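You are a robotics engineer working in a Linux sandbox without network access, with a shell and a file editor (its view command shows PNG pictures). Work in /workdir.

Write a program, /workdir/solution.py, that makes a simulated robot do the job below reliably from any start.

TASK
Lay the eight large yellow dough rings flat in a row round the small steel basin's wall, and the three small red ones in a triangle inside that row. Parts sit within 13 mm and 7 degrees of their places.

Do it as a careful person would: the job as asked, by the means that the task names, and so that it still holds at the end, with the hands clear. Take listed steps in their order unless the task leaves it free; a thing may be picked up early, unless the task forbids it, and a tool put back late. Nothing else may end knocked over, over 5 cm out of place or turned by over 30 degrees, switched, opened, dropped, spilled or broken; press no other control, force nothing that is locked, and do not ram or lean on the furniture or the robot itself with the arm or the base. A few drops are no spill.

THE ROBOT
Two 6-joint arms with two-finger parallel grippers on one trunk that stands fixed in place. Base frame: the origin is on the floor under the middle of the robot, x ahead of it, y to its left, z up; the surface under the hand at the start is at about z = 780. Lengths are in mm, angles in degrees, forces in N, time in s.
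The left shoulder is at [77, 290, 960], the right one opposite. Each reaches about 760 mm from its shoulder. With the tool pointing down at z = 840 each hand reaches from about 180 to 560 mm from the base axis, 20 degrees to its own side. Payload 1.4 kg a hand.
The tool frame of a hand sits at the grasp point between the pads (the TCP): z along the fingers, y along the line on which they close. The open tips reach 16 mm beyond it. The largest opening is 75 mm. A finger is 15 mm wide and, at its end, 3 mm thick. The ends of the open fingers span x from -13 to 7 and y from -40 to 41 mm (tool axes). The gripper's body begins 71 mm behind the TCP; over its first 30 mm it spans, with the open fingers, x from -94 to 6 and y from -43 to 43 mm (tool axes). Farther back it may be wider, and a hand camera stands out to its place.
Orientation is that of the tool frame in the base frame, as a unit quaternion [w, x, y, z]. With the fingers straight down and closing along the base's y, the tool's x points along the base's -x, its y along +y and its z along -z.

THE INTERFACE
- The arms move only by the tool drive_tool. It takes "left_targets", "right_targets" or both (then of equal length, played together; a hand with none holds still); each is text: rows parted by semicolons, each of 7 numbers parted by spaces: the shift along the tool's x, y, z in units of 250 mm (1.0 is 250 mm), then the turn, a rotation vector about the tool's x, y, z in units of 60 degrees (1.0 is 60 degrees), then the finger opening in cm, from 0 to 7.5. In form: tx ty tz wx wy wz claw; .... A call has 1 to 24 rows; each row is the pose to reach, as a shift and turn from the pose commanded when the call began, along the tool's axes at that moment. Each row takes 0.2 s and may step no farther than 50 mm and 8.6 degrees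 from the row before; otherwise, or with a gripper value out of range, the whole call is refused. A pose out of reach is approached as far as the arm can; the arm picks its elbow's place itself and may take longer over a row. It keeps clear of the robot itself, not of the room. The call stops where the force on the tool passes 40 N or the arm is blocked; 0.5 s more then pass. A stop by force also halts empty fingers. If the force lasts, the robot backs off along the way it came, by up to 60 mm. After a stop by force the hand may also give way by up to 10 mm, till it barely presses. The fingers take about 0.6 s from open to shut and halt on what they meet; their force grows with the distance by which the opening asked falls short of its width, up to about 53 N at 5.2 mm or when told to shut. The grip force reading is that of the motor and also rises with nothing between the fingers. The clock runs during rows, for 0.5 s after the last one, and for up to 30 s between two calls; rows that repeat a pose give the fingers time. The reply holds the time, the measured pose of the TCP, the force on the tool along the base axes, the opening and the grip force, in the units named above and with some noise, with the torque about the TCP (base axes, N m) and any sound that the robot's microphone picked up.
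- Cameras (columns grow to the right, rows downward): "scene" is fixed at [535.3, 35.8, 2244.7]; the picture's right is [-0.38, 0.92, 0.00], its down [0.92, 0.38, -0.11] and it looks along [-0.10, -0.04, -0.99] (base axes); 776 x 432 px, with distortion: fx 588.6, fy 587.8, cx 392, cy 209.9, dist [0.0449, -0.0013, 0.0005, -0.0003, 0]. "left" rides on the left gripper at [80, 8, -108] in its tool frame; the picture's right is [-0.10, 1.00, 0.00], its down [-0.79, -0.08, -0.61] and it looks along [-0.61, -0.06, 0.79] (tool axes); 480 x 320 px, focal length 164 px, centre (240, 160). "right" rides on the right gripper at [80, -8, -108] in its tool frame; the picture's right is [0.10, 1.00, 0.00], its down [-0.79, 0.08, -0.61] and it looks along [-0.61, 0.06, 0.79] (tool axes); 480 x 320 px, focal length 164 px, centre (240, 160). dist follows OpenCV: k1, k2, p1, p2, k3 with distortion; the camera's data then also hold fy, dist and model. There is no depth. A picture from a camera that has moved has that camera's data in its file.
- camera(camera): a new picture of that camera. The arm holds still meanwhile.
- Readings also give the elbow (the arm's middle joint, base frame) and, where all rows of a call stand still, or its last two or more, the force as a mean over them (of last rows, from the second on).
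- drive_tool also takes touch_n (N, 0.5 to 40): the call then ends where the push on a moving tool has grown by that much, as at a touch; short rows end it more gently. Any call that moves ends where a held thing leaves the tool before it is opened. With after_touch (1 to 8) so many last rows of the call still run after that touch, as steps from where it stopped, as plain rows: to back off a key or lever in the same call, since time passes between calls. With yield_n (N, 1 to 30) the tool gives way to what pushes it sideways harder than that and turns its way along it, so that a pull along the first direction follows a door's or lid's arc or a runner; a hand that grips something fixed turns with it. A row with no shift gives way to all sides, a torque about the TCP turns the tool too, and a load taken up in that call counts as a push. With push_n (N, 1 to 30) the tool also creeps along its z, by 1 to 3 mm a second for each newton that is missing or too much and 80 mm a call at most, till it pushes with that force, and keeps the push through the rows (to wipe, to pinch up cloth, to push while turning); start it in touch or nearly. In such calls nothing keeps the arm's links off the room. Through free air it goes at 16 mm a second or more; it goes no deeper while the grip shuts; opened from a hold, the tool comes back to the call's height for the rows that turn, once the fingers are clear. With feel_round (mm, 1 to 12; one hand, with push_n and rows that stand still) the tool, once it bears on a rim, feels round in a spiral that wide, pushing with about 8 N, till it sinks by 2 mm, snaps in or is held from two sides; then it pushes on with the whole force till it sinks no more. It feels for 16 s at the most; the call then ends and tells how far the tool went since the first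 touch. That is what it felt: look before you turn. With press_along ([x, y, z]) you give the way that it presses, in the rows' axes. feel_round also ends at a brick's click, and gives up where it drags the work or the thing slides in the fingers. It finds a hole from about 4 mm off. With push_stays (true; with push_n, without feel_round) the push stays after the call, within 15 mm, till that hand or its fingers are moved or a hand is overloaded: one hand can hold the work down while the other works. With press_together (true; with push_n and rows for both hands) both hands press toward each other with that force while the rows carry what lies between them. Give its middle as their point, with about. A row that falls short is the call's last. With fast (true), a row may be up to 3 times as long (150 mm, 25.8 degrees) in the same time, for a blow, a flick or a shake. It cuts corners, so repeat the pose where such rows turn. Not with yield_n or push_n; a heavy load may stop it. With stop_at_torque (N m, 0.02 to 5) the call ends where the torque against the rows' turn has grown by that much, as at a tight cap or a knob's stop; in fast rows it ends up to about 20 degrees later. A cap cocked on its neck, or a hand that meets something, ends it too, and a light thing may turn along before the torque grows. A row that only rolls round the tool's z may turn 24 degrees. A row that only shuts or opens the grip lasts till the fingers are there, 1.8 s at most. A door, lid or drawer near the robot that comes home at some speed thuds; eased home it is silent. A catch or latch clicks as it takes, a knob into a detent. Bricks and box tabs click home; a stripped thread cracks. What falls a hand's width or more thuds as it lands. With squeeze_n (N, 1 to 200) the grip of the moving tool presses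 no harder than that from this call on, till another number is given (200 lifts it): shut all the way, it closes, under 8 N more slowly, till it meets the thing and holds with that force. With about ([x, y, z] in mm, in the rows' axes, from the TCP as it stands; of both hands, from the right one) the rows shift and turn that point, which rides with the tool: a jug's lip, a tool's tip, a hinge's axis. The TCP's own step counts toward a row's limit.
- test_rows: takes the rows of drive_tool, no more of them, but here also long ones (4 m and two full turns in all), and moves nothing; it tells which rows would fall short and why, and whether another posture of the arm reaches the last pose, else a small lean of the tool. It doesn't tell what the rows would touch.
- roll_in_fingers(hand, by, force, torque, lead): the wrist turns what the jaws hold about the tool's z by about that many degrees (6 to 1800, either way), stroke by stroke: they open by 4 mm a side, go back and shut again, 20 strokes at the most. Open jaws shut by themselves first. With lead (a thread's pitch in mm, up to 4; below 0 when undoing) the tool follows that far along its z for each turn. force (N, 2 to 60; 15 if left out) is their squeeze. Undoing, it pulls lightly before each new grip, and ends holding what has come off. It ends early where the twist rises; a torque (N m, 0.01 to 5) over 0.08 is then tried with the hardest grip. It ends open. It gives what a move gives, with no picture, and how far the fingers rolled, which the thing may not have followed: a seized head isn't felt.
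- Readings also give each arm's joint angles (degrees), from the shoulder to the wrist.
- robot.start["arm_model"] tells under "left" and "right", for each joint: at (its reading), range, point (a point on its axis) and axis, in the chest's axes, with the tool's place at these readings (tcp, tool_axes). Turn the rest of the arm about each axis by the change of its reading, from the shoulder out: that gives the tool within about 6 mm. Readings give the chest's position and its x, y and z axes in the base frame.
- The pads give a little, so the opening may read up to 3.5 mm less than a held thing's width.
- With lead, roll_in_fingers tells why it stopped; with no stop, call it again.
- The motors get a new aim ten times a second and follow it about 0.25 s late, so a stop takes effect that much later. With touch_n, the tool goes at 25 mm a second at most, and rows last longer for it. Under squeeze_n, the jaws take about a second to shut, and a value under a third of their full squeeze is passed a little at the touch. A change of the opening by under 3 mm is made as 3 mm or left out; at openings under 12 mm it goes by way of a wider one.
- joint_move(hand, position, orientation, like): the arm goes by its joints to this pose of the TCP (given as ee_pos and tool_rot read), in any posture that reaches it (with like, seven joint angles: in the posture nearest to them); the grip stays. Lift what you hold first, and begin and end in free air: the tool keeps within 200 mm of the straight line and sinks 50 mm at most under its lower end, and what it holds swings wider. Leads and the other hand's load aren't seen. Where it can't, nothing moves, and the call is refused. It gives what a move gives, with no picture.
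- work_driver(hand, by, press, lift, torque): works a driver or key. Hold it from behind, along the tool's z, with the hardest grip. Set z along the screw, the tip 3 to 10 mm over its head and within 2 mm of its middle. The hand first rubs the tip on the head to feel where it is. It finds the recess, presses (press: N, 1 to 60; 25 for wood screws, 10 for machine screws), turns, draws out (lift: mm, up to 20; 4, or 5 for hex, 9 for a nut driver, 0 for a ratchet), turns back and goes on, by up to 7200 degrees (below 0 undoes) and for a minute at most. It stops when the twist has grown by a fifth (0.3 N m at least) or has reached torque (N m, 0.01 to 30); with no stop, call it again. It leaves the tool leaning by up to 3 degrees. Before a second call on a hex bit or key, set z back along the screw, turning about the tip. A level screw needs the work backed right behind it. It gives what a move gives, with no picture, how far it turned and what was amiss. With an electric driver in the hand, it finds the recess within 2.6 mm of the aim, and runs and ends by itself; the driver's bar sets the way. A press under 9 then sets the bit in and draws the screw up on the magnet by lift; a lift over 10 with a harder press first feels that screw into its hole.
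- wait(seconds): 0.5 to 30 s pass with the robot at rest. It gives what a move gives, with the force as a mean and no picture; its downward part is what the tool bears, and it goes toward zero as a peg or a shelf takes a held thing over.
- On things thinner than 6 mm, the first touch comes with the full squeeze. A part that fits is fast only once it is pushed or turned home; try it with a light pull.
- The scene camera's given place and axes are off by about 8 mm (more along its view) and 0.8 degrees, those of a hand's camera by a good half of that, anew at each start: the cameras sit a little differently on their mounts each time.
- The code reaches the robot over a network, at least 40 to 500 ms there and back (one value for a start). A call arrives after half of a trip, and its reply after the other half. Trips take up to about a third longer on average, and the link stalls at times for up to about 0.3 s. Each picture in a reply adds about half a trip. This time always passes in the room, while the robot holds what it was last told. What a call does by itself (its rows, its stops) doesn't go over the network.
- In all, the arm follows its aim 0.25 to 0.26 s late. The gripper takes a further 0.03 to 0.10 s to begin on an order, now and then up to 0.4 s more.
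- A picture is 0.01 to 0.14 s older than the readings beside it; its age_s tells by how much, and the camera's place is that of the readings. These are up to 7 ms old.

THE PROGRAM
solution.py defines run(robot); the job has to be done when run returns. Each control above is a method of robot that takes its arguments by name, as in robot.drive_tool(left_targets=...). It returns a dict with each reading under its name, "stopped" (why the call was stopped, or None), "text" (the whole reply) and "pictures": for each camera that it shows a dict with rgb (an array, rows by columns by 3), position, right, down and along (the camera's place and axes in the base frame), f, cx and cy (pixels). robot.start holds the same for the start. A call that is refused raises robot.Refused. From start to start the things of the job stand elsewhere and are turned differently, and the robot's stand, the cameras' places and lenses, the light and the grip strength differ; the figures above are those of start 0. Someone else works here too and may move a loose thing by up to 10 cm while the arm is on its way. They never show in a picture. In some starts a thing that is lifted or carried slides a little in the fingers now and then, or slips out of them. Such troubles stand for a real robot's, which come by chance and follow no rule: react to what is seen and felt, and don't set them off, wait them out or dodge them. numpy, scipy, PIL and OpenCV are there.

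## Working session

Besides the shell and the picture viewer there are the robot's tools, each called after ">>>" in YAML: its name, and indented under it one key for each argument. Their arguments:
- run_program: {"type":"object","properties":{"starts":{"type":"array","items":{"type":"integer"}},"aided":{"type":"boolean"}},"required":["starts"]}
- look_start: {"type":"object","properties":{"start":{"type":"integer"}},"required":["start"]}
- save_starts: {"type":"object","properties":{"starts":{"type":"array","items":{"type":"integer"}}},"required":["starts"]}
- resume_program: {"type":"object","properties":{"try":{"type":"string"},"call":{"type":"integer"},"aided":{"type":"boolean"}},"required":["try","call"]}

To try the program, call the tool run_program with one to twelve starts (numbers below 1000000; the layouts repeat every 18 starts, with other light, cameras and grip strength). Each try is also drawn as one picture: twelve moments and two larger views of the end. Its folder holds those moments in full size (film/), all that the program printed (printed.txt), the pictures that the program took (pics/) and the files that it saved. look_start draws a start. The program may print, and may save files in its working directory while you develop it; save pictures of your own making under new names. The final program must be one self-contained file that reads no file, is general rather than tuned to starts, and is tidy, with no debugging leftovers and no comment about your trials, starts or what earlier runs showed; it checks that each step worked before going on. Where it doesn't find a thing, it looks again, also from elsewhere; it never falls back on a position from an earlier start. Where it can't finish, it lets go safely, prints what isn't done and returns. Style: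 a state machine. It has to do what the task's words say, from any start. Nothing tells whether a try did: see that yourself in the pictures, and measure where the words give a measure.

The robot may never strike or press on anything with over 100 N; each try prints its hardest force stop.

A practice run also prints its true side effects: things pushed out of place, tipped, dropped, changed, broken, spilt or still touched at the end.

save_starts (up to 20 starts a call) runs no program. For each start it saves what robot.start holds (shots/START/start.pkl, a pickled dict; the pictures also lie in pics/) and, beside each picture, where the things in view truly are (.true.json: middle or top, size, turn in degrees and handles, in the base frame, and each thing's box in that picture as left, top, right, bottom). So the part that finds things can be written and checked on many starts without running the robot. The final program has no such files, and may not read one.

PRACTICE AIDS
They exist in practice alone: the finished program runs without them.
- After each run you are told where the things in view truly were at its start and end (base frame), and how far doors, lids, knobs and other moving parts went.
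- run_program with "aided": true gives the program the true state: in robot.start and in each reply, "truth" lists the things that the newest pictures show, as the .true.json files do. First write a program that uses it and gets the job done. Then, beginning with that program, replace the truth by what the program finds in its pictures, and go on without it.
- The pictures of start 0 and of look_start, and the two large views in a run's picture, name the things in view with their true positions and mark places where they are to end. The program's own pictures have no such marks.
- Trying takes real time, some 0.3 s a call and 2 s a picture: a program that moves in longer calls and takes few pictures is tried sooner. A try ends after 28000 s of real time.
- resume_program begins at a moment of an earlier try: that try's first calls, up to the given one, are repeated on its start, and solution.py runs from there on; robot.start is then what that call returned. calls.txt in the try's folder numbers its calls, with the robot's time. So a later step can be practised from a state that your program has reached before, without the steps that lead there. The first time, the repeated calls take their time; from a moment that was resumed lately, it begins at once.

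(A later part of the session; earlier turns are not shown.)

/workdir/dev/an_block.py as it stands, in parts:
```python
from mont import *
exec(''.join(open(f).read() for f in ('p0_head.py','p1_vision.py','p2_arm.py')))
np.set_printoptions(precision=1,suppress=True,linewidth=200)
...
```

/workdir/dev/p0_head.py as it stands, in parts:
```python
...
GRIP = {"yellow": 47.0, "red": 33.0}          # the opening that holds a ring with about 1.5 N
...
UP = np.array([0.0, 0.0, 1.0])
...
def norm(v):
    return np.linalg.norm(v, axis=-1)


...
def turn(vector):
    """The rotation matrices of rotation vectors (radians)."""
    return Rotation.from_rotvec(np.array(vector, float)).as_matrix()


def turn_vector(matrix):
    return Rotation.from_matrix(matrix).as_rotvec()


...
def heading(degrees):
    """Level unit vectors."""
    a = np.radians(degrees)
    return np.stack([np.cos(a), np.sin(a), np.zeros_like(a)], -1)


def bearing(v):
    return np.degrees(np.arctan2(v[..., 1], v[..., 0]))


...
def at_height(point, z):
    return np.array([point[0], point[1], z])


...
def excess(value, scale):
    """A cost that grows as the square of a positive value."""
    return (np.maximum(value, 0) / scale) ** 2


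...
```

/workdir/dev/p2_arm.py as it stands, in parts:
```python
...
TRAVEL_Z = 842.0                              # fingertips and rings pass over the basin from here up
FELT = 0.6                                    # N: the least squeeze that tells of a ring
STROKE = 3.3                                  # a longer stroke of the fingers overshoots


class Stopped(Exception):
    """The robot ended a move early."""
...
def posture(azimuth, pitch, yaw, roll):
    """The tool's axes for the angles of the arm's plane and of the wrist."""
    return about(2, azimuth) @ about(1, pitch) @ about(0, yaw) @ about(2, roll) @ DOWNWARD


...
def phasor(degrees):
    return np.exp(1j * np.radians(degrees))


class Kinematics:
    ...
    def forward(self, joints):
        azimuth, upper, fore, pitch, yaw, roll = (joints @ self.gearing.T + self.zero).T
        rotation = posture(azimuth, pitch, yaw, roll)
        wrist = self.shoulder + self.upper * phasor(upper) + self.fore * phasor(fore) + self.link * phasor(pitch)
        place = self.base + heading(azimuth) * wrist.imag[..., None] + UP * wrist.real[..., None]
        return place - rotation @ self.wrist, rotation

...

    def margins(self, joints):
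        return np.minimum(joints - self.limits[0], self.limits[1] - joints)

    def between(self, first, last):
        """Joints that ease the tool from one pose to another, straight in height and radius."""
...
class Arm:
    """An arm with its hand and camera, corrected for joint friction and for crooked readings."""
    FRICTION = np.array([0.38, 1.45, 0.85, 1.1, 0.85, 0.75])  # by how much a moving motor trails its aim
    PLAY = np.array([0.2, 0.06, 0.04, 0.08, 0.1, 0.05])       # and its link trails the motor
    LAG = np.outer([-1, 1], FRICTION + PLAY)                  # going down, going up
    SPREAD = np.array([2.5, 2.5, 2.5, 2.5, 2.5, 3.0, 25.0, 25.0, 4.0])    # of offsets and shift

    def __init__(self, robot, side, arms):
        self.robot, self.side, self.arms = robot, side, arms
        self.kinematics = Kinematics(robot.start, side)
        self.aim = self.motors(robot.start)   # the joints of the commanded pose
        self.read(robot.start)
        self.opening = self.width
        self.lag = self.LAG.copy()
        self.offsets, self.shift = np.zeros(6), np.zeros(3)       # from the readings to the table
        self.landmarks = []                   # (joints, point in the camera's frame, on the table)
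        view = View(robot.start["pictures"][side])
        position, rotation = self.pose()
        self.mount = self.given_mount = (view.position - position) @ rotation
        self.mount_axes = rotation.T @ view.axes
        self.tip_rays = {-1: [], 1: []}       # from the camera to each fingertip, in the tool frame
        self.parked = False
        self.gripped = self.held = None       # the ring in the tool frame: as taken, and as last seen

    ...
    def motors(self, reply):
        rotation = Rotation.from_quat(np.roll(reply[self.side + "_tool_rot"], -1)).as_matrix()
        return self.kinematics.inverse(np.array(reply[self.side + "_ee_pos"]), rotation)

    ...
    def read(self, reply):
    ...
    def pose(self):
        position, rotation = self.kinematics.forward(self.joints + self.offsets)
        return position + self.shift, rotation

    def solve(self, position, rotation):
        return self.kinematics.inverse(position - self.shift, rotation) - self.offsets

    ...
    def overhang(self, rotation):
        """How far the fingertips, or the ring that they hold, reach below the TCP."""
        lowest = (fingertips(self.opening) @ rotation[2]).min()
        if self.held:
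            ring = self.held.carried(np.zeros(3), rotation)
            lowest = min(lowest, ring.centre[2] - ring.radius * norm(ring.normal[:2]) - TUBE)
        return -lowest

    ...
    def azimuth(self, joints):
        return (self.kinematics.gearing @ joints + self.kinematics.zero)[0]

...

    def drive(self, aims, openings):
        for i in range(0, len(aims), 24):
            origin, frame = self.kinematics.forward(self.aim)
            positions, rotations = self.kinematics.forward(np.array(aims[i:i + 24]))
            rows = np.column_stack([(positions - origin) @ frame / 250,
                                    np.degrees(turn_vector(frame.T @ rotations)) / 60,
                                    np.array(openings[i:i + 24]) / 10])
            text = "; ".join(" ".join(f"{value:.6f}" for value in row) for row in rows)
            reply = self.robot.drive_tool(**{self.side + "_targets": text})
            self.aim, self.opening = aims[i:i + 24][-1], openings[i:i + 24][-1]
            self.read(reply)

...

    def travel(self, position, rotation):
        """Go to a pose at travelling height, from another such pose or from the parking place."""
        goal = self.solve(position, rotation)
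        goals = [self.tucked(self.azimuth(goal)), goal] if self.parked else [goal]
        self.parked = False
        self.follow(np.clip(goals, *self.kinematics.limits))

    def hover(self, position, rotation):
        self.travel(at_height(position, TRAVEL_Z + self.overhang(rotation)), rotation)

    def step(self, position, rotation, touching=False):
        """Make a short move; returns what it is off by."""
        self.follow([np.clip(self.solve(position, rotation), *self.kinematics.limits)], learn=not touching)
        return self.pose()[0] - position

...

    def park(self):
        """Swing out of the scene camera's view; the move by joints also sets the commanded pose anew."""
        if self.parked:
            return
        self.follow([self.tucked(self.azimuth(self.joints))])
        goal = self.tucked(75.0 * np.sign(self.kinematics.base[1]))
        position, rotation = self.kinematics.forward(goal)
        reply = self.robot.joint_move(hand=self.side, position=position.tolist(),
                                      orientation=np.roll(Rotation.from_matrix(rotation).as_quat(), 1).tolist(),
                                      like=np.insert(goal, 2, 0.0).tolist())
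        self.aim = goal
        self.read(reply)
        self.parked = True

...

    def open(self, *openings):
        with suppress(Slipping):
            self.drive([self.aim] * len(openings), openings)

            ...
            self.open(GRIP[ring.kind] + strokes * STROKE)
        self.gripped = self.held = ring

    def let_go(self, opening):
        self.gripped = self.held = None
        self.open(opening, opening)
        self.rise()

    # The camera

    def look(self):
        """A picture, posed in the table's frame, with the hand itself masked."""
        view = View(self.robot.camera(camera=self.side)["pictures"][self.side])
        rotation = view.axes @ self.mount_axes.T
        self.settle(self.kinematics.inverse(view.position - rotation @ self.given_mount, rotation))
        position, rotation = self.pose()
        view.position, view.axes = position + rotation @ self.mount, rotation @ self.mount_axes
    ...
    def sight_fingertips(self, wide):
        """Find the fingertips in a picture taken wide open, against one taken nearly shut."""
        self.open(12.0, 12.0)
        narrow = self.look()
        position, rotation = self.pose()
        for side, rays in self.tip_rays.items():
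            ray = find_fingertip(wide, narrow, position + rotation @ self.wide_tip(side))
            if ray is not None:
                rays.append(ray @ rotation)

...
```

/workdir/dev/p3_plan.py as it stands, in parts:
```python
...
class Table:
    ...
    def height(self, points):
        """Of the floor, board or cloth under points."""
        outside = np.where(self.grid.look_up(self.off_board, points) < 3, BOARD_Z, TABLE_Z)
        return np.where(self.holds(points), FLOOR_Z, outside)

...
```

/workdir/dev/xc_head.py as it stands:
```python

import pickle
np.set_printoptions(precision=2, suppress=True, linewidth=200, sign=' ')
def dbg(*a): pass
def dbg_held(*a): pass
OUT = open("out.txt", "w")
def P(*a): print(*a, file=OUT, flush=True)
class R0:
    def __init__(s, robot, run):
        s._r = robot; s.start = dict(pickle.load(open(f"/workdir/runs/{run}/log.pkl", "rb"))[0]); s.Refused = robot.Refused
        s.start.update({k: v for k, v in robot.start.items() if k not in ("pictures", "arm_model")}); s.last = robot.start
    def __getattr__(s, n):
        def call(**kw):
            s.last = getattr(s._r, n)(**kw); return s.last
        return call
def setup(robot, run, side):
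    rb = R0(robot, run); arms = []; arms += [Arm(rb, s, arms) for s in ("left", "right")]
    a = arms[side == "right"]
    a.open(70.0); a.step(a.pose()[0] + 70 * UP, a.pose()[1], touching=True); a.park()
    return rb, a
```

```bash
cd /workdir/dev; mkdir -p old/od1; cp p?_*.py old/od1/; python - <<'EOF'
import re
s=open('p2_arm.py').read()
s=s.replace('''FELT = 0.6                                    # N: the least squeeze that tells of a ring
STROKE = 3.3                                  # a longer stroke of the fingers overshoots
''','''SQUEEZE = 3.0                                 # N: the fingers never close harder than this
FELT = 0.6                                    # N: the least squeeze that tells of a ring
TOUCH = 2.5                                   # N: a push that ends a careful move
''')
s=s.replace('''    def margins(self, joints):''','''    def outreach(self, joints):
        """How far the wrist is held out from the shoulder."""
        _, upper, fore, *_ = self.gearing @ joints + self.zero
        return (self.upper * phasor(upper) + self.fore * phasor(fore)).imag

    def margins(self, joints):''')
a=s.index('    FRICTION = np.array'); b=s.index('    SPREAD = ')
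s=s[:a]+'''    FRICTION = np.array([0.5, 0.37, 1.0, 1.13, 0.9, 0.82])    # by how much a moving motor trails its aim
    SAG = np.array([0.0, 0.0, 0.21, 0.0, 0.0, 0.0])           # and by how much its load drags it on
    PER_MM = np.outer([0.0033, 0.0007], np.eye(6)[1])         # both grow with the arm's outreach
    PLAY = np.array([0.2, 0.06, 0.04, 0.08, 0.1, 0.05])       # by how much a link trails its motor
'''+s[b:]
s=s.replace("        self.lag = self.LAG.copy()\n","")
a=s.index('    def drive(self'); b=s.index('    def travel(self')
s=s[:a]+'''    def lag(self, joints, way):
        """How far the aims have to be ahead of joints that turn this way (signs)."""
        friction, sag = [self.FRICTION, self.SAG] + self.PER_MM * self.kinematics.outreach(joints)
        return way * (friction + self.PLAY) - sag

    def drive(self, aims, opening, **options):
        for i in range(0, len(aims), 24):
            origin, frame = self.kinematics.forward(self.aim)
            positions, rotations = self.kinematics.forward(np.array(aims[i:i + 24]))
            rows = np.column_stack([(positions - origin) @ frame / 250,
                                    np.degrees(turn_vector(frame.T @ rotations)) / 60,
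                                    np.full(len(positions), opening / 10)])
            text = "; ".join(" ".join(f"{value:.6f}" for value in row) for row in rows)
            reply = self.robot.drive_tool(**{self.side + "_targets": text}, **options)
            self.aim, self.opening = aims[i:i + 24][-1], opening
            self.read(reply)

    def follow(self, goals, stride=46.0, **options):
        """Move through the goals (joints); whether a slip was real is left to the next look."""
        for _ in range(8):
            with suppress(Slipping):
                return self.drive(self.lead(goals, stride), self.opening, **options)
        raise Stopped("the ring keeps slipping")

    def lead(self, goals, stride):
        """The aims that lead each joint along the way by as much as it trails."""
        path = [self.joints]
        for goal in np.clip(goals, *self.kinematics.limits):
            path.extend(self.kinematics.between(path[-1], goal))
        aims, reached, way = [self.aim], self.joints, np.zeros(6, int)
        for joints in path[1:]:
            moving = abs(joints - reached) > 0.08
            new_way = np.where(moving, np.sign(joints - reached), way).astype(int)
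            if (new_way != way).any() and not way.all():      # take up the slack before setting off
                aims.append(np.where(new_way != way, reached + self.lag(reached, new_way), aims[-1]))
            aims.append(np.where(moving, joints + self.lag(joints, new_way), aims[-1]))
            reached, way = np.where(moving, joints, reached), new_way
        rows = []
        for first, last in zip(aims, aims[1:]):
            (start, end), turns = self.kinematics.forward(np.array([first, last]))
            angle = np.degrees(norm(turn_vector(turns[0].T @ turns[1])))
            rows.extend(np.linspace(first, last, int(max(norm(end - start) / stride, angle / 8)) + 2)[1:])
        return rows + [rows[-1]] * 2

'''+s[b:]
s=s.replace("self.follow(np.clip(goals, *self.kinematics.limits))","self.follow(goals)")
a=s.index('    def step(self'); b=s.index('    def park(self')
s=s[:a]+'''    def lower(self, position, rotation, stride=46.0, **options):
        """Go down to a pose, pitched a little if that spares the shoulder and elbow from turning back."""
        pitches = np.arange(-3, 3.1, 0.25)
        goals = self.solve(position, turn(np.outer(np.radians(pitches), heading(self.azimuth(self.joints) + 90))) @ rotation)
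        onward = (goals - self.joints)[:, 1:4] * (1, 1, -1)
        cost = excess(abs(pitches), 1.5) + excess((0.7, 1.2, 1.0) - onward, np.array([0.5, 1.0, 1.0])).sum(1)
        self.follow([goals[np.argmin(cost)]], stride, **options)

    def rise(self):
        """Go straight up to travelling height."""
        position, rotation = self.pose()
        self.follow([self.solve(at_height(position, max(position[2], TRAVEL_Z + self.overhang(rotation))), rotation)])

'''+s[b:]
a=s.index('    def open(self'); b=s.index('    # The camera')
s=s[:a]+'''    def open(self, opening, squeeze=200.0):
        with suppress(Slipping):
            self.drive([self.aim] * 2, opening, squeeze_n=squeeze)

    def take(self, ring):
        """Close on a ring (in the tool frame), too lightly to dent it."""
        self.open(GRIP[ring.kind], SQUEEZE)
        self.gripped = self.held = ring

    def let_go(self, opening):
        self.gripped = self.held = None
        self.open(opening)
        self.rise()

'''+s[b:]
s=s.replace("self.open(12.0, 12.0)","self.open(12.0)")
open('p2_arm.py','w').write(s)
s=open('xc_head.py').read()
s=s.replace("a.step(a.pose()[0] + 70 * UP, a.pose()[1], touching=True)","a.follow([a.solve(a.pose()[0] + 70 * UP, a.pose()[1])])")
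open('xc_head.py','w').write(s)
EOF
cat p0_head.py p1_vision.py p2_arm.py xc_head.py > ../solution.py; cat >> ../solution.py <<'EOF'
def run(robot):
    rb, a = setup(robot, "018_start11", "right")
    rng = np.random.default_rng(0)
    def show(tag, p):
        m = a.motors(rb.last); ang = a.kinematics.gearing @ m + a.kinematics.zero
        e = a.pose()[0] - p; az = heading(ang[0])
        P(tag, "bend %.0f" % (ang[2] - ang[1]), "rad/lat/z", np.array([e @ az, e @ np.cross(UP, az), e[2]]), "z %.1f" % a.pose()[0][2], "F", rb.last["right_wrist_force"], "t %.1f" % rb.last["clock"], (rb.last["stopped"] or "")[:90])
    a.open(20.0)
    for x, y, pitch, z in ((470, 120, -35, 812), (330, 60, -10, 803), (300, -150, 0, 800)):
        R = posture(bearing(np.array([x, y, 0]) - a.kinematics.base), pitch, 0, 90 * (pitch == -10))
        p0 = np.array([x, y, z + 0.0]) - (R[:, 2] * 16) * (1, 1, 0)
        for touch, stride in ((1.5, 2.0), (2.5, 2.0), (2.5, 4.0), (2.5, 2.0), (4.0, 2.0)):
            a.hover(p0, R); p = p0 + rng.normal(0, 3, 3) * (1, 1, 0)
            a.lower(p + 26 * UP, R); show("  26", p + 26 * UP); p = p + rng.normal(0, 1.5, 3) * (1, 1, 0)
            a.lower(p + 13 * UP, R); show("  13", p + 13 * UP)
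            with suppress(Stopped): a.lower(p - 10 * UP, R, stride, touch_n=touch)
            show("touch %.1f %.0f" % (touch, stride), p)
            a.rise()
EOF
```

```text
(no output)
```

>>> resume_program:
  try: "018_start11"
  call: 66

```text
start 11: the program ran to its end; ended at 349 s after 84 calls; force stops 0; side effects: none; picture: runs/032_start11/film.png
truly, at the start (base frame, mm): small steel basin middle [492.0, -59.0, 799.0], turned -88.0 degrees; large yellow dough ring middle [454.0, 446.0, 797.0], turned -15.0 degrees; large yellow dough ring middle [426.0, 320.0, 797.0], turned -136.0 degrees; large yellow dough ring middle [429.0, 235.0, 797.0], turned -163.0 degrees; large yellow dough ring middle [374.0, 121.0, 793.0], turned 122.0 degrees; large yellow dough ring middle [547.0, 407.0, 797.0], turned 75.0 degrees; large yellow dough ring middle [516.0, 318.0, 797.0], turned -165.0 degrees; large yellow dough ring middle [516.0, 231.0, 797.0], turned -13.0 degrees; large yellow dough ring middle [514.0, 148.0, 797.0], turned -74.0 degrees; small red dough ring middle [476.0, -235.0, 797.0], turned -65.0 degrees; small red dough ring middle [416.0, -285.0, 797.0], turned -172.0 degrees; small red dough ring middle [509.0, -420.0, 792.0], turned 177.0 degrees; narrow pastry board middle [444.0, -324.0, 786.0], turned -85.0 degrees; bottle cap middle [510.0, 692.0, 1028.0], turned -90.0 degrees; green water bottle middle [510.0, 692.0, 907.0], turned -90.0 degrees; wide pastry board middle [470.0, 275.0, 786.0], turned -90.0 degrees
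truly, at the end (base frame, mm): small steel basin middle [551.0, -67.0, 799.0], turned -89.0 degrees; large yellow dough ring middle [454.0, 446.0, 797.0], turned -15.0 degrees; large yellow dough ring middle [426.0, 319.0, 797.0], turned -136.0 degrees; large yellow dough ring middle [429.0, 235.0, 797.0], turned -163.0 degrees; large yellow dough ring middle [374.0, 125.0, 793.0], turned 122.0 degrees; large yellow dough ring middle [547.0, 407.0, 797.0], turned 75.0 degrees; large yellow dough ring middle [516.0, 317.0, 797.0], turned -165.0 degrees; large yellow dough ring middle [516.0, 231.0, 797.0], turned -12.0 degrees; large yellow dough ring middle [514.0, 148.0, 797.0], turned -74.0 degrees; small red dough ring middle [476.0, -235.0, 797.0], turned -65.0 degrees; small red dough ring middle [416.0, -285.0, 797.0], turned -172.0 degrees; small red dough ring middle [509.0, -420.0, 792.0], turned 177.0 degrees; narrow pastry board middle [444.0, -324.0, 786.0], turned -85.0 degrees; bottle cap middle [510.0, 692.0, 1028.0], turned -90.0 degrees; green water bottle middle [510.0, 692.0, 907.0], turned -90.0 degrees
```

```bash
cd /workdir; cat $(ls -d runs/* | tail -1)/out.txt; tail -5 $(ls -d runs/* | tail -1)/printed.txt
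```

```text
  26 bend 51 rad/lat/z [-1.14  1.31 -0.52] z 837.5 F [0.7, 1.2, 0.8] t 170.1 
  13 bend 53 rad/lat/z [-1.51  0.43  2.28] z 827.3 F [-0.4, 1.2, 0.9] t 172.0 
touch 1.5 2 bend 53 rad/lat/z [ 0.28  0.83  7.68] z 819.7 F [-0.4, -0.1, 0.4] t 175.1 stopped in row 11 (right hand): the force on the tool changed by as much as was asked; the
  26 bend 48 rad/lat/z [-1.71  0.14 -0.41] z 837.6 F [0.7, 0.4, 1.1] t 180.6 
  13 bend 49 rad/lat/z [-0.13 -0.53  1.09] z 826.1 F [0.6, -0.4, 1.6] t 182.6 
touch 2.5 2 bend 50 rad/lat/z [ 1.44 -0.92  7.69] z 819.7 F [0.1, 0.0, 0.2] t 185.2 stopped in row 9 (right hand): the force on the tool changed by as much as was asked; the 
  26 bend 49 rad/lat/z [-0.54  1.48  0.78] z 838.8 F [0.9, 0.5, 1.3] t 190.9 
  13 bend 52 rad/lat/z [-2.11  0.76  0.98] z 826.0 F [-0.2, -0.9, 2.1] t 192.9 
touch 2.5 4 bend 53 rad/lat/z [-1.87  1.68  7.38] z 819.4 F [-0.2, -0.6, 0.5] t 194.8 stopped in row 6 (right hand): the force on the tool changed by as much as was asked; the 
  26 bend 50 rad/lat/z [-1.53 -1.78  0.89] z 838.9 F [-0.4, 0.0, 1.8] t 200.5 
  13 bend 50 rad/lat/z [-1.7   0.73  1.89] z 826.9 F [-0.7, -0.1, 1.4] t 202.5 
touch 2.5 2 bend 51 rad/lat/z [-1.14 -0.83  7.59] z 819.6 F [-1.2, -0.3, 0.3] t 205.5 stopped in row 11 (right hand): the force on the tool changed by as much as was asked; the
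  26 bend 50 rad/lat/z [-0.89  0.2   1.58] z 839.6 F [-0.4, -0.9, 1.9] t 211.4 
  13 bend 52 rad/lat/z [-2.08  0.36 -1.12] z 823.9 F [-0.9, 0.5, 1.2] t 213.4 
touch 4.0 2 bend 53 rad/lat/z [-1.6  -0.13  7.48] z 819.5 F [0.9, 0.3, 0.0] t 216.7 stopped in row 13 (right hand): the force on the tool changed by as much as was asked; the
  26 bend 78 rad/lat/z [-1.12  1.03  0.1 ] z 829.1 F [0.6, 0.1, 1.3] t 227.7 
  13 bend 80 rad/lat/z [-1.44  1.92  0.48] z 816.5 F [-1.2, 0.7, 2.3] t 229.6 
touch 1.5 2 bend 81 rad/lat/z [-1.51  1.29 -3.02] z 800.0 F [-1.4, -0.7, 0.5] t 233.4 stopped in row 15 (right hand): the force on the tool changed by as much as was asked; the
  26 bend 78 rad/lat/z [ 0.11  0.43 -0.8 ] z 828.2 F [0.7, -0.1, 0.9] t 239.7 
  13 bend 79 rad/lat/z [ 0.18 -1.56 -2.21] z 813.8 F [0.6, -0.3, 1.6] t 241.5 
touch 2.5 2 bend 80 rad/lat/z [ 0.57 -1.64 -2.46] z 800.5 F [0.4, 0.1, 1.4] t 246.1 stopped in row 19 (right hand): the force on the tool changed by as much as was asked; the
  26 bend 76 rad/lat/z [ 0.1   0.57 -0.09] z 828.9 F [0.6, 1.0, 1.8] t 252.2 
  13 bend 77 rad/lat/z [-1.07  1.6   0.21] z 816.2 F [0.5, -0.8, 1.8] t 254.2 
touch 2.5 4 bend 77 rad/lat/z [ 0.74  1.89 -2.49] z 800.5 F [-0.8, -0.4, 2.8] t 257.2 stopped in row 11 (right hand): the force on the tool changed by as much as was asked; the
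  26 bend 76 rad/lat/z [-1.48 -1.44 -0.74] z 828.3 F [-0.2, 1.0, 1.4] t 263.8 
  13 bend 77 rad/lat/z [-1.24 -0.69  1.01] z 817.0 F [0.4, -0.2, 1.7] t 265.8 
touch 2.5 2 bend 79 rad/lat/z [-1.66 -1.16 -2.24] z 800.8 F [0.1, -0.4, 1.4] t 269.7 stopped in row 16 (right hand): the force on the tool changed by as much as was asked; the
  26 bend 77 rad/lat/z [-0.08  2.04 -0.99] z 828.0 F [0.0, 0.1, 1.1] t 276.1 
  13 bend 79 rad/lat/z [ 0.14  0.42 -0.31] z 815.7 F [-0.8, 0.6, 1.3] t 278.1 
touch 4.0 2 bend 81 rad/lat/z [ 0.33  1.1  -3.02] z 800.0 F [-0.7, -0.6, 2.2] t 281.5 stopped in row 13 (right hand): the force on the tool changed by as much as was asked; the
  26 bend 103 rad/lat/z [-1.01 -1.65 -0.55] z 825.5 F [-0.3, 0.9, 0.8] t 293.2 
  13 bend 104 rad/lat/z [-0.61 -1.2   0.45] z 813.4 F [0.4, -1.6, 2.1] t 295.0 
touch 1.5 2 bend 105 rad/lat/z [-0.73 -0.8  -9.16] z 790.8 F [0.2, -0.3, 2.4] t 299.0 
  26 bend 100 rad/lat/z [-1.31 -0.42  0.66] z 826.7 F [0.5, 0.0, 1.3] t 305.3 
  13 bend 102 rad/lat/z [-0.05 -1.64  0.35] z 813.4 F [0.7, 0.7, 2.1] t 307.3 
touch 2.5 2 bend 104 rad/lat/z [-0.79 -0.44 -8.56] z 791.4 F [0.0, -0.6, 1.7] t 311.3 
  26 bend 102 rad/lat/z [-1.29 -1.3  -0.74] z 825.3 F [-1.2, 1.2, 1.4] t 317.6 
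  13 bend 103 rad/lat/z [-0.24 -0.83  0.75] z 813.7 F [0.3, -0.7, 1.7] t 319.6 
touch 2.5 4 bend 105 rad/lat/z [-0.16 -0.38 -9.46] z 790.5 F [0.8, -0.7, 0.6] t 322.4 
  26 bend 101 rad/lat/z [-0.98 -1.01  0.26] z 826.3 F [-0.3, -1.1, 1.1] t 328.7 
  13 bend 102 rad/lat/z [-0.5  -0.39  0.95] z 814.0 F [-0.4, 0.4, 2.0] t 330.7 
touch 2.5 2 bend 104 rad/lat/z [-0.19  0.02 -9.56] z 790.4 F [-0.1, 0.1, 1.1] t 334.7 
  26 bend 102 rad/lat/z [ 1.16  0.49  0.95] z 827.0 F [-0.1, -0.3, 1.6] t 340.9 
  13 bend 103 rad/lat/z [ 0.3   0.89 -0.65] z 812.3 F [-0.6, 0.7, 1.6] t 342.6 
touch 4.0 2 bend 105 rad/lat/z [ 0.08 -0.84 -9.76] z 790.2 F [-0.9, 0.5, 1.6] t 346.6 
```

```bash
cd /workdir/dev && cat build.sh && wc -l p*.py && cat p0_head.py && cat p2_arm.py
```

```text
#!/bin/bash
cd /workdir/dev
if [ "$1" = final ]; then cat p0_head.py p1_vision.py p2_arm.py p3_plan.py p4_job.py | grep -v '#DBG' > ../solution.py
else cat p0_head.py p1_vision.py p2_arm.py p3_plan.py p4_job.py p5_dbg.py > ../solution.py; fi
python -m py_compile ../solution.py && wc -l ../solution.py
  172 p0_head.py
  299 p1_vision.py
  374 p2_arm.py
  306 p3_plan.py
  374 p4_job.py
   98 p5_dbg.py
 1623 total
"""Lay eight yellow dough rings round the basin's wall and three red ones inside them.

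The job is a state machine that looks afresh before every transfer:

    SURVEY -> CALIBRATE -> SURVEY -> DECIDE -> APPROACH -> GRASP -> CARRY -> LAY -> INSPECT
           -> SURVEY -> DECIDE -> ... -> INSPECT -> SURVEY -> DECIDE -> FINISH

SEARCH looks for rings that the scene camera doesn't show, and RECOVER follows any stop.

The scene camera tells what lies where; the hand cameras guide each grasp and each
setting down.  A ring is held across its width, too lightly to dent it.  Where the hand
that reaches a ring does not reach its place, it lays it down within reach of the other.

Lengths are in mm and angles in degrees, in the base frame unless said otherwise.
"""
from collections import Counter
from contextlib import suppress
from copy import copy
from dataclasses import dataclass, field, replace
from enum import Enum

import cv2
import numpy as np
from scipy import ndimage
from scipy.optimize import least_squares
from scipy.spatial.transform import Rotation

# The things of the job.
TABLE_Z = 780.0
BOARD_Z = 792.0
FLOOR_Z = 784.0                               # the basin's floor
FLOOR_RADIUS = 103.0
RIM_Z, RIM_RADIUS, RIM_TUBE = 815.0, 119.0, 2.5
TUBE = 5.0                                    # radius of the strand of dough
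RADIUS = {"yellow": 21.7, "red": 13.7}        # of the circle that the strand follows
COUNT = {"yellow": 8, "red": 3}
PATTERN = {"yellow": 75.0, "red": 25.5}       # from the basin's middle to the rings' middles
GRIP = {"yellow": 47.0, "red": 33.0}          # the opening that holds a ring with about 1.5 N
TOLERANCE = 8.0                               # a ring farther than this from its place is laid anew

# The hand, in its tool frame.
TIP_Z = 16.0
FINGER_Z = np.r_[TIP_Z:-25:-4, -32, -42, -52]                 # where a finger's sections are taken
FINGER_BACK = np.minimum(-2.5 - 1.05 * (TIP_Z - FINGER_Z), -5)
FINGER_FRONT = np.minimum(5 + 0.4 * (TIP_Z - FINGER_Z), 7)
FINGER_THICKNESS = np.interp(FINGER_Z, [-52, -37, -22, -11, 16], [24, 15, 7.5, 5.5, 3])
FINGERTIP = np.array([3.5, 1.7, TIP_Z])       # the corner that the camera sees; y from the pad
PINCH_X = -1.0                                # where the pads meet a ring
BODY = ((-94, 7), (-43, 43), (-110, -71))
WRIST = ((-90, 0), (-45, 45), (-200, -150))
CAMERA = ((62, 98), (-23, 23), (-125, -92))

UP = np.array([0.0, 0.0, 1.0])
DOWNWARD = np.diag([-1.0, 1.0, -1.0])         # the tool's axes with the fingers straight down


# ---------------------------------------------------------------------------- geometry

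def norm(v):
    return np.linalg.norm(v, axis=-1)


def unit(v):
    return v / np.maximum(norm(v), 1e-9)[..., None]


def turn(vector):
    """The rotation matrices of rotation vectors (radians)."""
    return Rotation.from_rotvec(np.array(vector, float)).as_matrix()


def turn_vector(matrix):
    return Rotation.from_matrix(matrix).as_rotvec()


def about(axis, degrees):
    """Rotations by the given angles about axis 0, 1 or 2."""
    return turn(np.multiply.outer(np.radians(degrees), np.eye(3)[axis]))


def heading(degrees):
    """Level unit vectors."""
    a = np.radians(degrees)
    return np.stack([np.cos(a), np.sin(a), np.zeros_like(a)], -1)


def bearing(v):
    return np.degrees(np.arctan2(v[..., 1], v[..., 0]))


def angle_between(a, b):
    return np.degrees(np.arccos(np.clip(np.sum(a * b, -1), -1, 1)))


def apart(a, b):
    """The level distance between points."""
    return norm((a - b)[..., :2])


def at_height(point, z):
    return np.array([point[0], point[1], z])


def spokes(normal, count):
    """Unit vectors spread evenly round a normal."""
    first = unit(np.cross(normal, [0.6, 0.8, 0.0]))
    a = np.arange(count) * 2 * np.pi / count
    return np.outer(np.cos(a), first) + np.outer(np.sin(a), np.cross(normal, first))


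def corners(box):
    return np.stack(np.meshgrid(*box), -1).reshape(-1, 3).astype(float)


def finger(opening, side):
    """Points round one finger (side -1 or 1): six for each section, from the tip up."""
    x = np.repeat(np.linspace(FINGER_BACK, FINGER_FRONT, 3, axis=1), 2, axis=1)
    y = side * (opening / 2 + np.outer(FINGER_THICKNESS, [0, 1] * 3))
    return np.stack(np.broadcast_arrays(x, y, FINGER_Z[:, None]), -1)


def fingertips(opening):
    return np.vstack([finger(opening, side)[0] for side in (-1, 1)])


def shrink(vector, by):
    """What is left of a vector beyond a dead zone."""
    return unit(vector) * max(norm(vector) - by, 0)


def excess(value, scale):
    """A cost that grows as the square of a positive value."""
    return (np.maximum(value, 0) / scale) ** 2


@dataclass(eq=False)
class Ring:
    kind: str
    centre: np.ndarray
    normal: np.ndarray = field(default_factory=UP.copy)
    quality: float = 0.0                      # the share of its visible outline that was found
    sightings: list = field(default_factory=list)     # (view, centre in that view)
    examined: bool = False                    # a hand camera has measured how it lies
    faulty: bool = False                      # it rests on another ring or on the wall
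    tries: int = 0

    @property
    def radius(self):
        return RADIUS[self.kind]

    @property
    def width(self):
        return 2 * (self.radius + TUBE)

    @property
    def tilt(self):
        return float(angle_between(self.normal, UP))

    def carried(self, position, rotation):
        """From the frame of a tool at this pose to the base frame."""
        return Ring(self.kind, position + rotation @ self.centre, rotation @ self.normal)

    def in_tool(self, position, rotation):
        return self.carried(-position @ rotation, rotation.T)

    def distance(self, points):
        """From points to the ring's surface."""
        d = points - self.centre
        along = d @ self.normal
        across = np.sqrt(np.maximum(np.sum(d * d, -1) - along ** 2, 0))
        return np.hypot(across - self.radius, along) - TUBE



# ---------------------------------------------------------------------------- the arms

JOINTS = [0, 1, 3, 4, 5, 6]                   # of the seven readings; the third is a dummy
ELBOW, ROLL = 2, 5
TRAVEL_Z = 842.0                              # fingertips and rings pass over the basin from here up
SQUEEZE = 3.0                                 # N: the fingers never close harder than this
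FELT = 0.6                                    # N: the least squeeze that tells of a ring
TOUCH = 2.5                                   # N: a push that ends a careful move


class Stopped(Exception):
    """The robot ended a move early."""


class Slipping(Stopped):
    """The robot took the held thing for lost; a light grip may set that off, too."""


def posture(azimuth, pitch, yaw, roll):
    """The tool's axes for the angles of the arm's plane and of the wrist."""
    return about(2, azimuth) @ about(1, pitch) @ about(0, yaw) @ about(2, roll) @ DOWNWARD


def wrist_angles(azimuth, rotation):
    """The inverse of posture: pitch, yaw and roll."""
    m = about(2, -azimuth) @ rotation @ DOWNWARD
    return np.degrees([np.arctan2(m[..., 0, 2], m[..., 2, 2]), -np.arcsin(np.clip(m[..., 1, 2], -1, 1)),
                       np.arctan2(m[..., 1, 0], m[..., 1, 1])])


def phasor(degrees):
    return np.exp(1j * np.radians(degrees))


class Kinematics:
    """An arm that swings about the vertical, pitches thrice, yaws and rolls.

    Points in the arm's plane are complex numbers: height + 1j * distance from the base.
    """

    def __init__(self, start, side):
        model = start["arm_model"][side]
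        chest, origin = np.array(start["chest axes"]), np.array(start["chest position"])
        points = np.array(model["point"])[JOINTS] @ chest + origin
        axes = np.array(model["axis"])[JOINTS] @ chest
        tool = Rotation.from_matrix((np.array(model["tool_axes"]) @ chest).T).as_matrix()
        wrist = points[5] + axes[5] * ((points[4] - points[5]) @ axes[5])
        outward = unit(np.cross(axes[1], UP))
        self.base = at_height(points[0], 0.0)
        self.wrist = (wrist - np.array(model["tcp"]) @ chest - origin) @ tool
        chain = (np.vstack([points[1:4], wrist]) - self.base) @ (UP + 1j * outward)
        upper, fore, link = np.diff(chain)
        pitch, yaw, roll = wrist_angles(bearing(outward), tool)
        self.shoulder, self.upper, self.fore = chain[0], abs(upper), abs(fore)
        self.link = link / phasor(pitch)
        # The angles of the plane, the links and the wrist are gearing @ joints + zero.
        self.gearing = np.diag(np.sign([axes[0] @ UP, 1, 1, 1, axes[4] @ outward, axes[5] @ UP]))
        self.gearing[[2, 3, 3], [1, 1, 2]] = 1
        angles = np.r_[bearing(outward), np.angle([upper, fore], deg=True), pitch, yaw, roll]
        self.zero = angles - self.gearing @ np.array(model["at"])[JOINTS]
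        self.limits = np.array(model["range"])[JOINTS].T
        self.limits[0, ELBOW] = self.zero[1] - self.zero[2] + 7       # just short of straight

    def forward(self, joints):
        azimuth, upper, fore, pitch, yaw, roll = (joints @ self.gearing.T + self.zero).T
        rotation = posture(azimuth, pitch, yaw, roll)
        wrist = self.shoulder + self.upper * phasor(upper) + self.fore * phasor(fore) + self.link * phasor(pitch)
        place = self.base + heading(azimuth) * wrist.imag[..., None] + UP * wrist.real[..., None]
        return place - rotation @ self.wrist, rotation

    def inverse(self, position, rotation):
        """The joints for tool poses; out of reach, the elbow comes out straight."""
        wrist = position + rotation @ self.wrist - self.base
        azimuth = bearing(wrist)
        pitch, yaw, roll = wrist_angles(azimuth, rotation)
        span = wrist[..., 2] + 1j * norm(wrist[..., :2]) - self.shoulder - self.link * phasor(pitch)
        cosine = (abs(span) ** 2 - self.upper ** 2 - self.fore ** 2) / (2 * self.upper * self.fore)
        bend = np.degrees(np.arccos(np.clip(cosine, -1, 1)))
        upper = np.angle(span / (self.upper + self.fore * phasor(bend)), deg=True)
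        return self.joints_for(np.stack([azimuth, upper, upper + bend, pitch, yaw, roll], -1))

    def joints_for(self, angles):
        return (angles - self.zero) @ np.linalg.inv(self.gearing).T

    def outreach(self, joints):
        """How far the wrist is held out from the shoulder."""
        _, upper, fore, *_ = self.gearing @ joints + self.zero
        return (self.upper * phasor(upper) + self.fore * phasor(fore)).imag

    def margins(self, joints):
        return np.minimum(joints - self.limits[0], self.limits[1] - joints)

    def between(self, first, last):
        """Joints that ease the tool from one pose to another, straight in height and radius."""
        (start, end), turns = self.forward(np.array([first, last]))
        angle = max(np.degrees(norm(turn_vector(turns[0].T @ turns[1]))), abs(last - first)[[0, ROLL]].max())
        count = int(np.ceil(max(norm(end - start) / 26, angle / 5))) + 1
        part = 0.5 - 0.5 * np.cos(np.pi * np.arange(1, count + 1) / count)
        plain = first + np.outer(part, last - first)
        ends = np.array([(bearing(p - self.base), apart(p, self.base), p[2]) for p in (start, end)])
        azimuth, radius, height = (ends[0] + np.outer(part, ends[1] - ends[0])).T
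        places = self.base + heading(azimuth) * radius[:, None] + np.outer(height, UP)
        exact = self.inverse(places, self.forward(plain)[1])
        return np.where((self.margins(exact) > 0).all(1)[:, None], exact, plain)


class Arm:
    """An arm with its hand and camera, corrected for joint friction and for crooked readings."""
    FRICTION = np.array([0.5, 0.37, 1.0, 1.13, 0.9, 0.82])    # by how much a moving motor trails its aim
    SAG = np.array([0.0, 0.0, 0.21, 0.0, 0.0, 0.0])           # and by how much its load drags it on
    PER_MM = np.outer([0.0033, 0.0007], np.eye(6)[1])         # both grow with the arm's outreach
    PLAY = np.array([0.2, 0.06, 0.04, 0.08, 0.1, 0.05])       # by how much a link trails its motor
    SPREAD = np.array([2.5, 2.5, 2.5, 2.5, 2.5, 3.0, 25.0, 25.0, 4.0])    # of offsets and shift

    def __init__(self, robot, side, arms):
        self.robot, self.side, self.arms = robot, side, arms
        self.kinematics = Kinematics(robot.start, side)
        self.aim = self.motors(robot.start)   # the joints of the commanded pose
        self.read(robot.start)
        self.opening = self.width
        self.offsets, self.shift = np.zeros(6), np.zeros(3)       # from the readings to the table
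        self.landmarks = []                   # (joints, point in the camera's frame, on the table)
        view = View(robot.start["pictures"][side])
        position, rotation = self.pose()
        self.mount = self.given_mount = (view.position - position) @ rotation
        self.mount_axes = rotation.T @ view.axes
        self.tip_rays = {-1: [], 1: []}       # from the camera to each fingertip, in the tool frame
        self.parked = False
        self.gripped = self.held = None       # the ring in the tool frame: as taken, and as last seen

    # Poses

    def motors(self, reply):
        rotation = Rotation.from_quat(np.roll(reply[self.side + "_tool_rot"], -1)).as_matrix()
        return self.kinematics.inverse(np.array(reply[self.side + "_ee_pos"]), rotation)

    def settle(self, motors):
        self.joints = motors - self.PLAY * np.clip((self.aim - motors) / 0.15, -1, 1)

    def read(self, reply):
        self.settle(self.motors(reply))
        self.width = reply[self.side + "_gripper_width"]
        self.squeeze = reply[self.side + "_gripper_force"]
        if reply["stopped"]:                  # then both arms are told to stay where they are
            for arm in self.arms:
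                arm.aim = arm.motors(reply)
            raise (Slipping if "left the tool" in reply["stopped"] else Stopped)(reply["stopped"])

    def pose(self):
        position, rotation = self.kinematics.forward(self.joints + self.offsets)
        return position + self.shift, rotation

    def solve(self, position, rotation):
        return self.kinematics.inverse(position - self.shift, rotation) - self.offsets

    def strain(self, position, rotation):
        """A cost for poses near the end of the arm's reach; infinite for those beyond it."""
        margins = self.kinematics.margins(self.solve(position, rotation))
        cost = excess([10, 10, 24, 10, 10, 10] - margins, np.array([5, 5, 12, 5, 5, 8])).sum(-1)
        return np.where((margins > [4, 4, 9, 3, 4, 4]).all(-1), cost, np.inf)

    def overhang(self, rotation):
        """How far the fingertips, or the ring that they hold, reach below the TCP."""
        lowest = (fingertips(self.opening) @ rotation[2]).min()
        if self.held:
            ring = self.held.carried(np.zeros(3), rotation)
            lowest = min(lowest, ring.centre[2] - ring.radius * norm(ring.normal[:2]) - TUBE)
        return -lowest

    def over(self, place, rotation, gap):
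        """Where the TCP is when the held ring hangs over a place, with this gap under all."""
        return at_height(place - rotation @ self.held.centre, place[2] - TUBE + gap + self.overhang(rotation))

    def tucked(self, azimuth):
        """Joints with the hand drawn in high above the table."""
        return self.kinematics.joints_for(np.array([azimuth, 8.0, 84.0, 0.0, 0.0, 0.0]))

    def azimuth(self, joints):
        return (self.kinematics.gearing @ joints + self.kinematics.zero)[0]

    # Moves

    def lag(self, joints, way):
        """How far the aims have to be ahead of joints that turn this way (signs)."""
        friction, sag = [self.FRICTION, self.SAG] + self.PER_MM * self.kinematics.outreach(joints)
        return way * (friction + self.PLAY) - sag

    def drive(self, aims, opening, **options):
        for i in range(0, len(aims), 24):
            origin, frame = self.kinematics.forward(self.aim)
            positions, rotations = self.kinematics.forward(np.array(aims[i:i + 24]))
            rows = np.column_stack([(positions - origin) @ frame / 250,
                                    np.degrees(turn_vector(frame.T @ rotations)) / 60,
                                    np.full(len(positions), opening / 10)])
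            text = "; ".join(" ".join(f"{value:.6f}" for value in row) for row in rows)
            reply = self.robot.drive_tool(**{self.side + "_targets": text}, **options)
            self.aim, self.opening = aims[i:i + 24][-1], opening
            self.read(reply)

    def follow(self, goals, stride=46.0, **options):
        """Move through the goals (joints); whether a slip was real is left to the next look."""
        for _ in range(8):
            with suppress(Slipping):
                return self.drive(self.lead(goals, stride), self.opening, **options)
        raise Stopped("the ring keeps slipping")

    def lead(self, goals, stride):
        """The aims that lead each joint along the way by as much as it trails."""
        path = [self.joints]
        for goal in np.clip(goals, *self.kinematics.limits):
            path.extend(self.kinematics.between(path[-1], goal))
        aims, reached, way = [self.aim], self.joints, np.zeros(6, int)
        for joints in path[1:]:
            moving = abs(joints - reached) > 0.08
            new_way = np.where(moving, np.sign(joints - reached), way).astype(int)
            if (new_way != way).any() and not way.all():      # take up the slack before setting off
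                aims.append(np.where(new_way != way, reached + self.lag(reached, new_way), aims[-1]))
            aims.append(np.where(moving, joints + self.lag(joints, new_way), aims[-1]))
            reached, way = np.where(moving, joints, reached), new_way
        rows = []
        for first, last in zip(aims, aims[1:]):
            (start, end), turns = self.kinematics.forward(np.array([first, last]))
            angle = np.degrees(norm(turn_vector(turns[0].T @ turns[1])))
            rows.extend(np.linspace(first, last, int(max(norm(end - start) / stride, angle / 8)) + 2)[1:])
        return rows + [rows[-1]] * 2

    def travel(self, position, rotation):
        """Go to a pose at travelling height, from another such pose or from the parking place."""
        goal = self.solve(position, rotation)
        goals = [self.tucked(self.azimuth(goal)), goal] if self.parked else [goal]
        self.parked = False
        self.follow(goals)

    def hover(self, position, rotation):
        self.travel(at_height(position, TRAVEL_Z + self.overhang(rotation)), rotation)

    def lower(self, position, rotation, stride=46.0, **options):
        """Go down to a pose, pitched a little if that spares the shoulder and elbow from turning back."""
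        pitches = np.arange(-3, 3.1, 0.25)
        goals = self.solve(position, turn(np.outer(np.radians(pitches), heading(self.azimuth(self.joints) + 90))) @ rotation)
        onward = (goals - self.joints)[:, 1:4] * (1, 1, -1)
        cost = excess(abs(pitches), 1.5) + excess((0.7, 1.2, 1.0) - onward, np.array([0.5, 1.0, 1.0])).sum(1)
        self.follow([goals[np.argmin(cost)]], stride, **options)

    def rise(self):
        """Go straight up to travelling height."""
        position, rotation = self.pose()
        self.follow([self.solve(at_height(position, max(position[2], TRAVEL_Z + self.overhang(rotation))), rotation)])

    def park(self):
        """Swing out of the scene camera's view; the move by joints also sets the commanded pose anew."""
        if self.parked:
            return
        self.follow([self.tucked(self.azimuth(self.joints))])
        goal = self.tucked(75.0 * np.sign(self.kinematics.base[1]))
        position, rotation = self.kinematics.forward(goal)
        reply = self.robot.joint_move(hand=self.side, position=position.tolist(),
                                      orientation=np.roll(Rotation.from_matrix(rotation).as_quat(), 1).tolist(),
                                      like=np.insert(goal, 2, 0.0).tolist())
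        self.aim = goal
        self.read(reply)
        self.parked = True

    # The fingers

    def open(self, opening, squeeze=200.0):
        with suppress(Slipping):
            self.drive([self.aim] * 2, opening, squeeze_n=squeeze)

    def take(self, ring):
        """Close on a ring (in the tool frame), too lightly to dent it."""
        self.open(GRIP[ring.kind], SQUEEZE)
        self.gripped = self.held = ring

    def let_go(self, opening):
        self.gripped = self.held = None
        self.open(opening)
        self.rise()

    # The camera

    def look(self):
        """A picture, posed in the table's frame, with the hand itself masked."""
        view = View(self.robot.camera(camera=self.side)["pictures"][self.side])
        rotation = view.axes @ self.mount_axes.T
        self.settle(self.kinematics.inverse(view.position - rotation @ self.given_mount, rotation))
        position, rotation = self.pose()
        view.position, view.axes = position + rotation @ self.mount, rotation @ self.mount_axes
        parts = [corners(((-30, 9), np.array([-1, 1]) * max(48, self.width / 2 + 28), (-100, -66)))]
        for side in (-1, 1):
            parts += [finger(self.width, side)[:11], finger(self.width, side)[10:]]
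        for part in parts:
            view.hide(position + part @ rotation.T)
        return view

    def check_held(self, view):
        """See how the ring now sits in the fingers, and mask it; tells whether it is seen or felt."""
        position, rotation = self.pose()
        guess = self.gripped.carried(position, rotation)
        round_again = view.unsquashed(guess.centre, rotation[:, 1], self.width / (guess.width + 0.6))
        seen = locate_ring(round_again, guess, 7.5, (4, 4, 2), 10.0)
        dbg_held(self, self.gripped, seen)  #DBG
        found = seen is not None and seen.quality > 0.6 and norm(seen.centre - guess.centre) < 16
        if found:
            seen = seen.in_tool(position, rotation)
            shift, ray = seen.centre - self.gripped.centre, unit(seen.centre - self.mount)
            along = ray * (shift @ ray)       # this shows only in the ring's size
            pivot = shrink(np.cross(self.gripped.normal, seen.normal) * (0, 1, 0), np.radians(5))
            self.held = Ring(seen.kind, seen.centre - along + shrink(along, 2), turn(pivot) @ self.gripped.normal)
        ring = self.held.carried(position, rotation)
        view.hide(ring.centre + ring.width / 2 * spokes(ring.normal, 16), 4)
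        return found or self.squeeze > FELT

    @staticmethod
    def wide_tip(side):
        return (FINGERTIP + (0, 37.5, 0)) * (1, side, 1)

    def sight_fingertips(self, wide):
        """Find the fingertips in a picture taken wide open, against one taken nearly shut."""
        self.open(12.0)
        narrow = self.look()
        position, rotation = self.pose()
        for side, rays in self.tip_rays.items():
            ray = find_fingertip(wide, narrow, position + rotation @ self.wide_tip(side))
            if ray is not None:
                rays.append(ray @ rotation)

    def fit_mount(self):
        """Place the camera on the hand where the rays to both fingertips meet."""
        matrix, pull = np.eye(3) / 400, self.given_mount / 400
        for side, rays in self.tip_rays.items():
            if rays:
                ray = unit(np.median(rays, 0))
                across = np.eye(3) - np.outer(ray, ray)
                matrix, pull = matrix + across, pull + across @ self.wide_tip(side)
        self.mount = np.linalg.solve(matrix, pull)

    def knows_fingertips(self):
        """Whether most sightings of each fingertip, and at least two, agree."""
        return all(rays and np.sum(angle_between(unit(np.median(rays, 0)), np.array(rays)) < 0.2) >= 2
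                   for rays in self.tip_rays.values())

    def note(self, view, seen, place):
        """Remember that what the view shows at seen lies at place on the table."""
        self.landmarks.append((self.joints, (seen - view.position) @ view.axes, place.copy()))

    def anchor(self, view, seen, place, trust):
        """Shift the arm's frame, till the next refit, so that seen comes to lie at place.

        How far off a thing is shows only in its size; of that, the part trust is believed.
        """
        ray = seen - view.position
        shift = place - seen - ray * (1 - trust) * (place - seen)[2] / ray[2]
        self.shift, view.position = self.shift + shift, view.position + shift

    def refit(self):
        """Fit the joints' offsets and the shift to all landmarks."""
        if not self.landmarks:
            return
        joints, seen, places = map(np.array, zip(*self.landmarks))
        rays, distances = unit(seen), norm(seen)[:, None]
        sideways, lengthways = 1.5 + distances / 300, 1 + distances ** 2 / 10000

        def misfits(x):
            position, rotation = self.kinematics.forward(joints + x[:6])
            in_tool = np.einsum("ni,nij->nj", places - position - x[6:], rotation)
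            error = (in_tool - self.mount) @ self.mount_axes - seen
            along = np.sum(error * rays, 1)[:, None] * rays
            return np.r_[((error - along) / sideways + along / lengthways).ravel(), x / self.SPREAD]

        fit = least_squares(misfits, np.r_[self.offsets, self.shift], loss="soft_l1", x_scale=self.SPREAD)
        self.offsets, self.shift = fit.x[:6], fit.x[6:]
```

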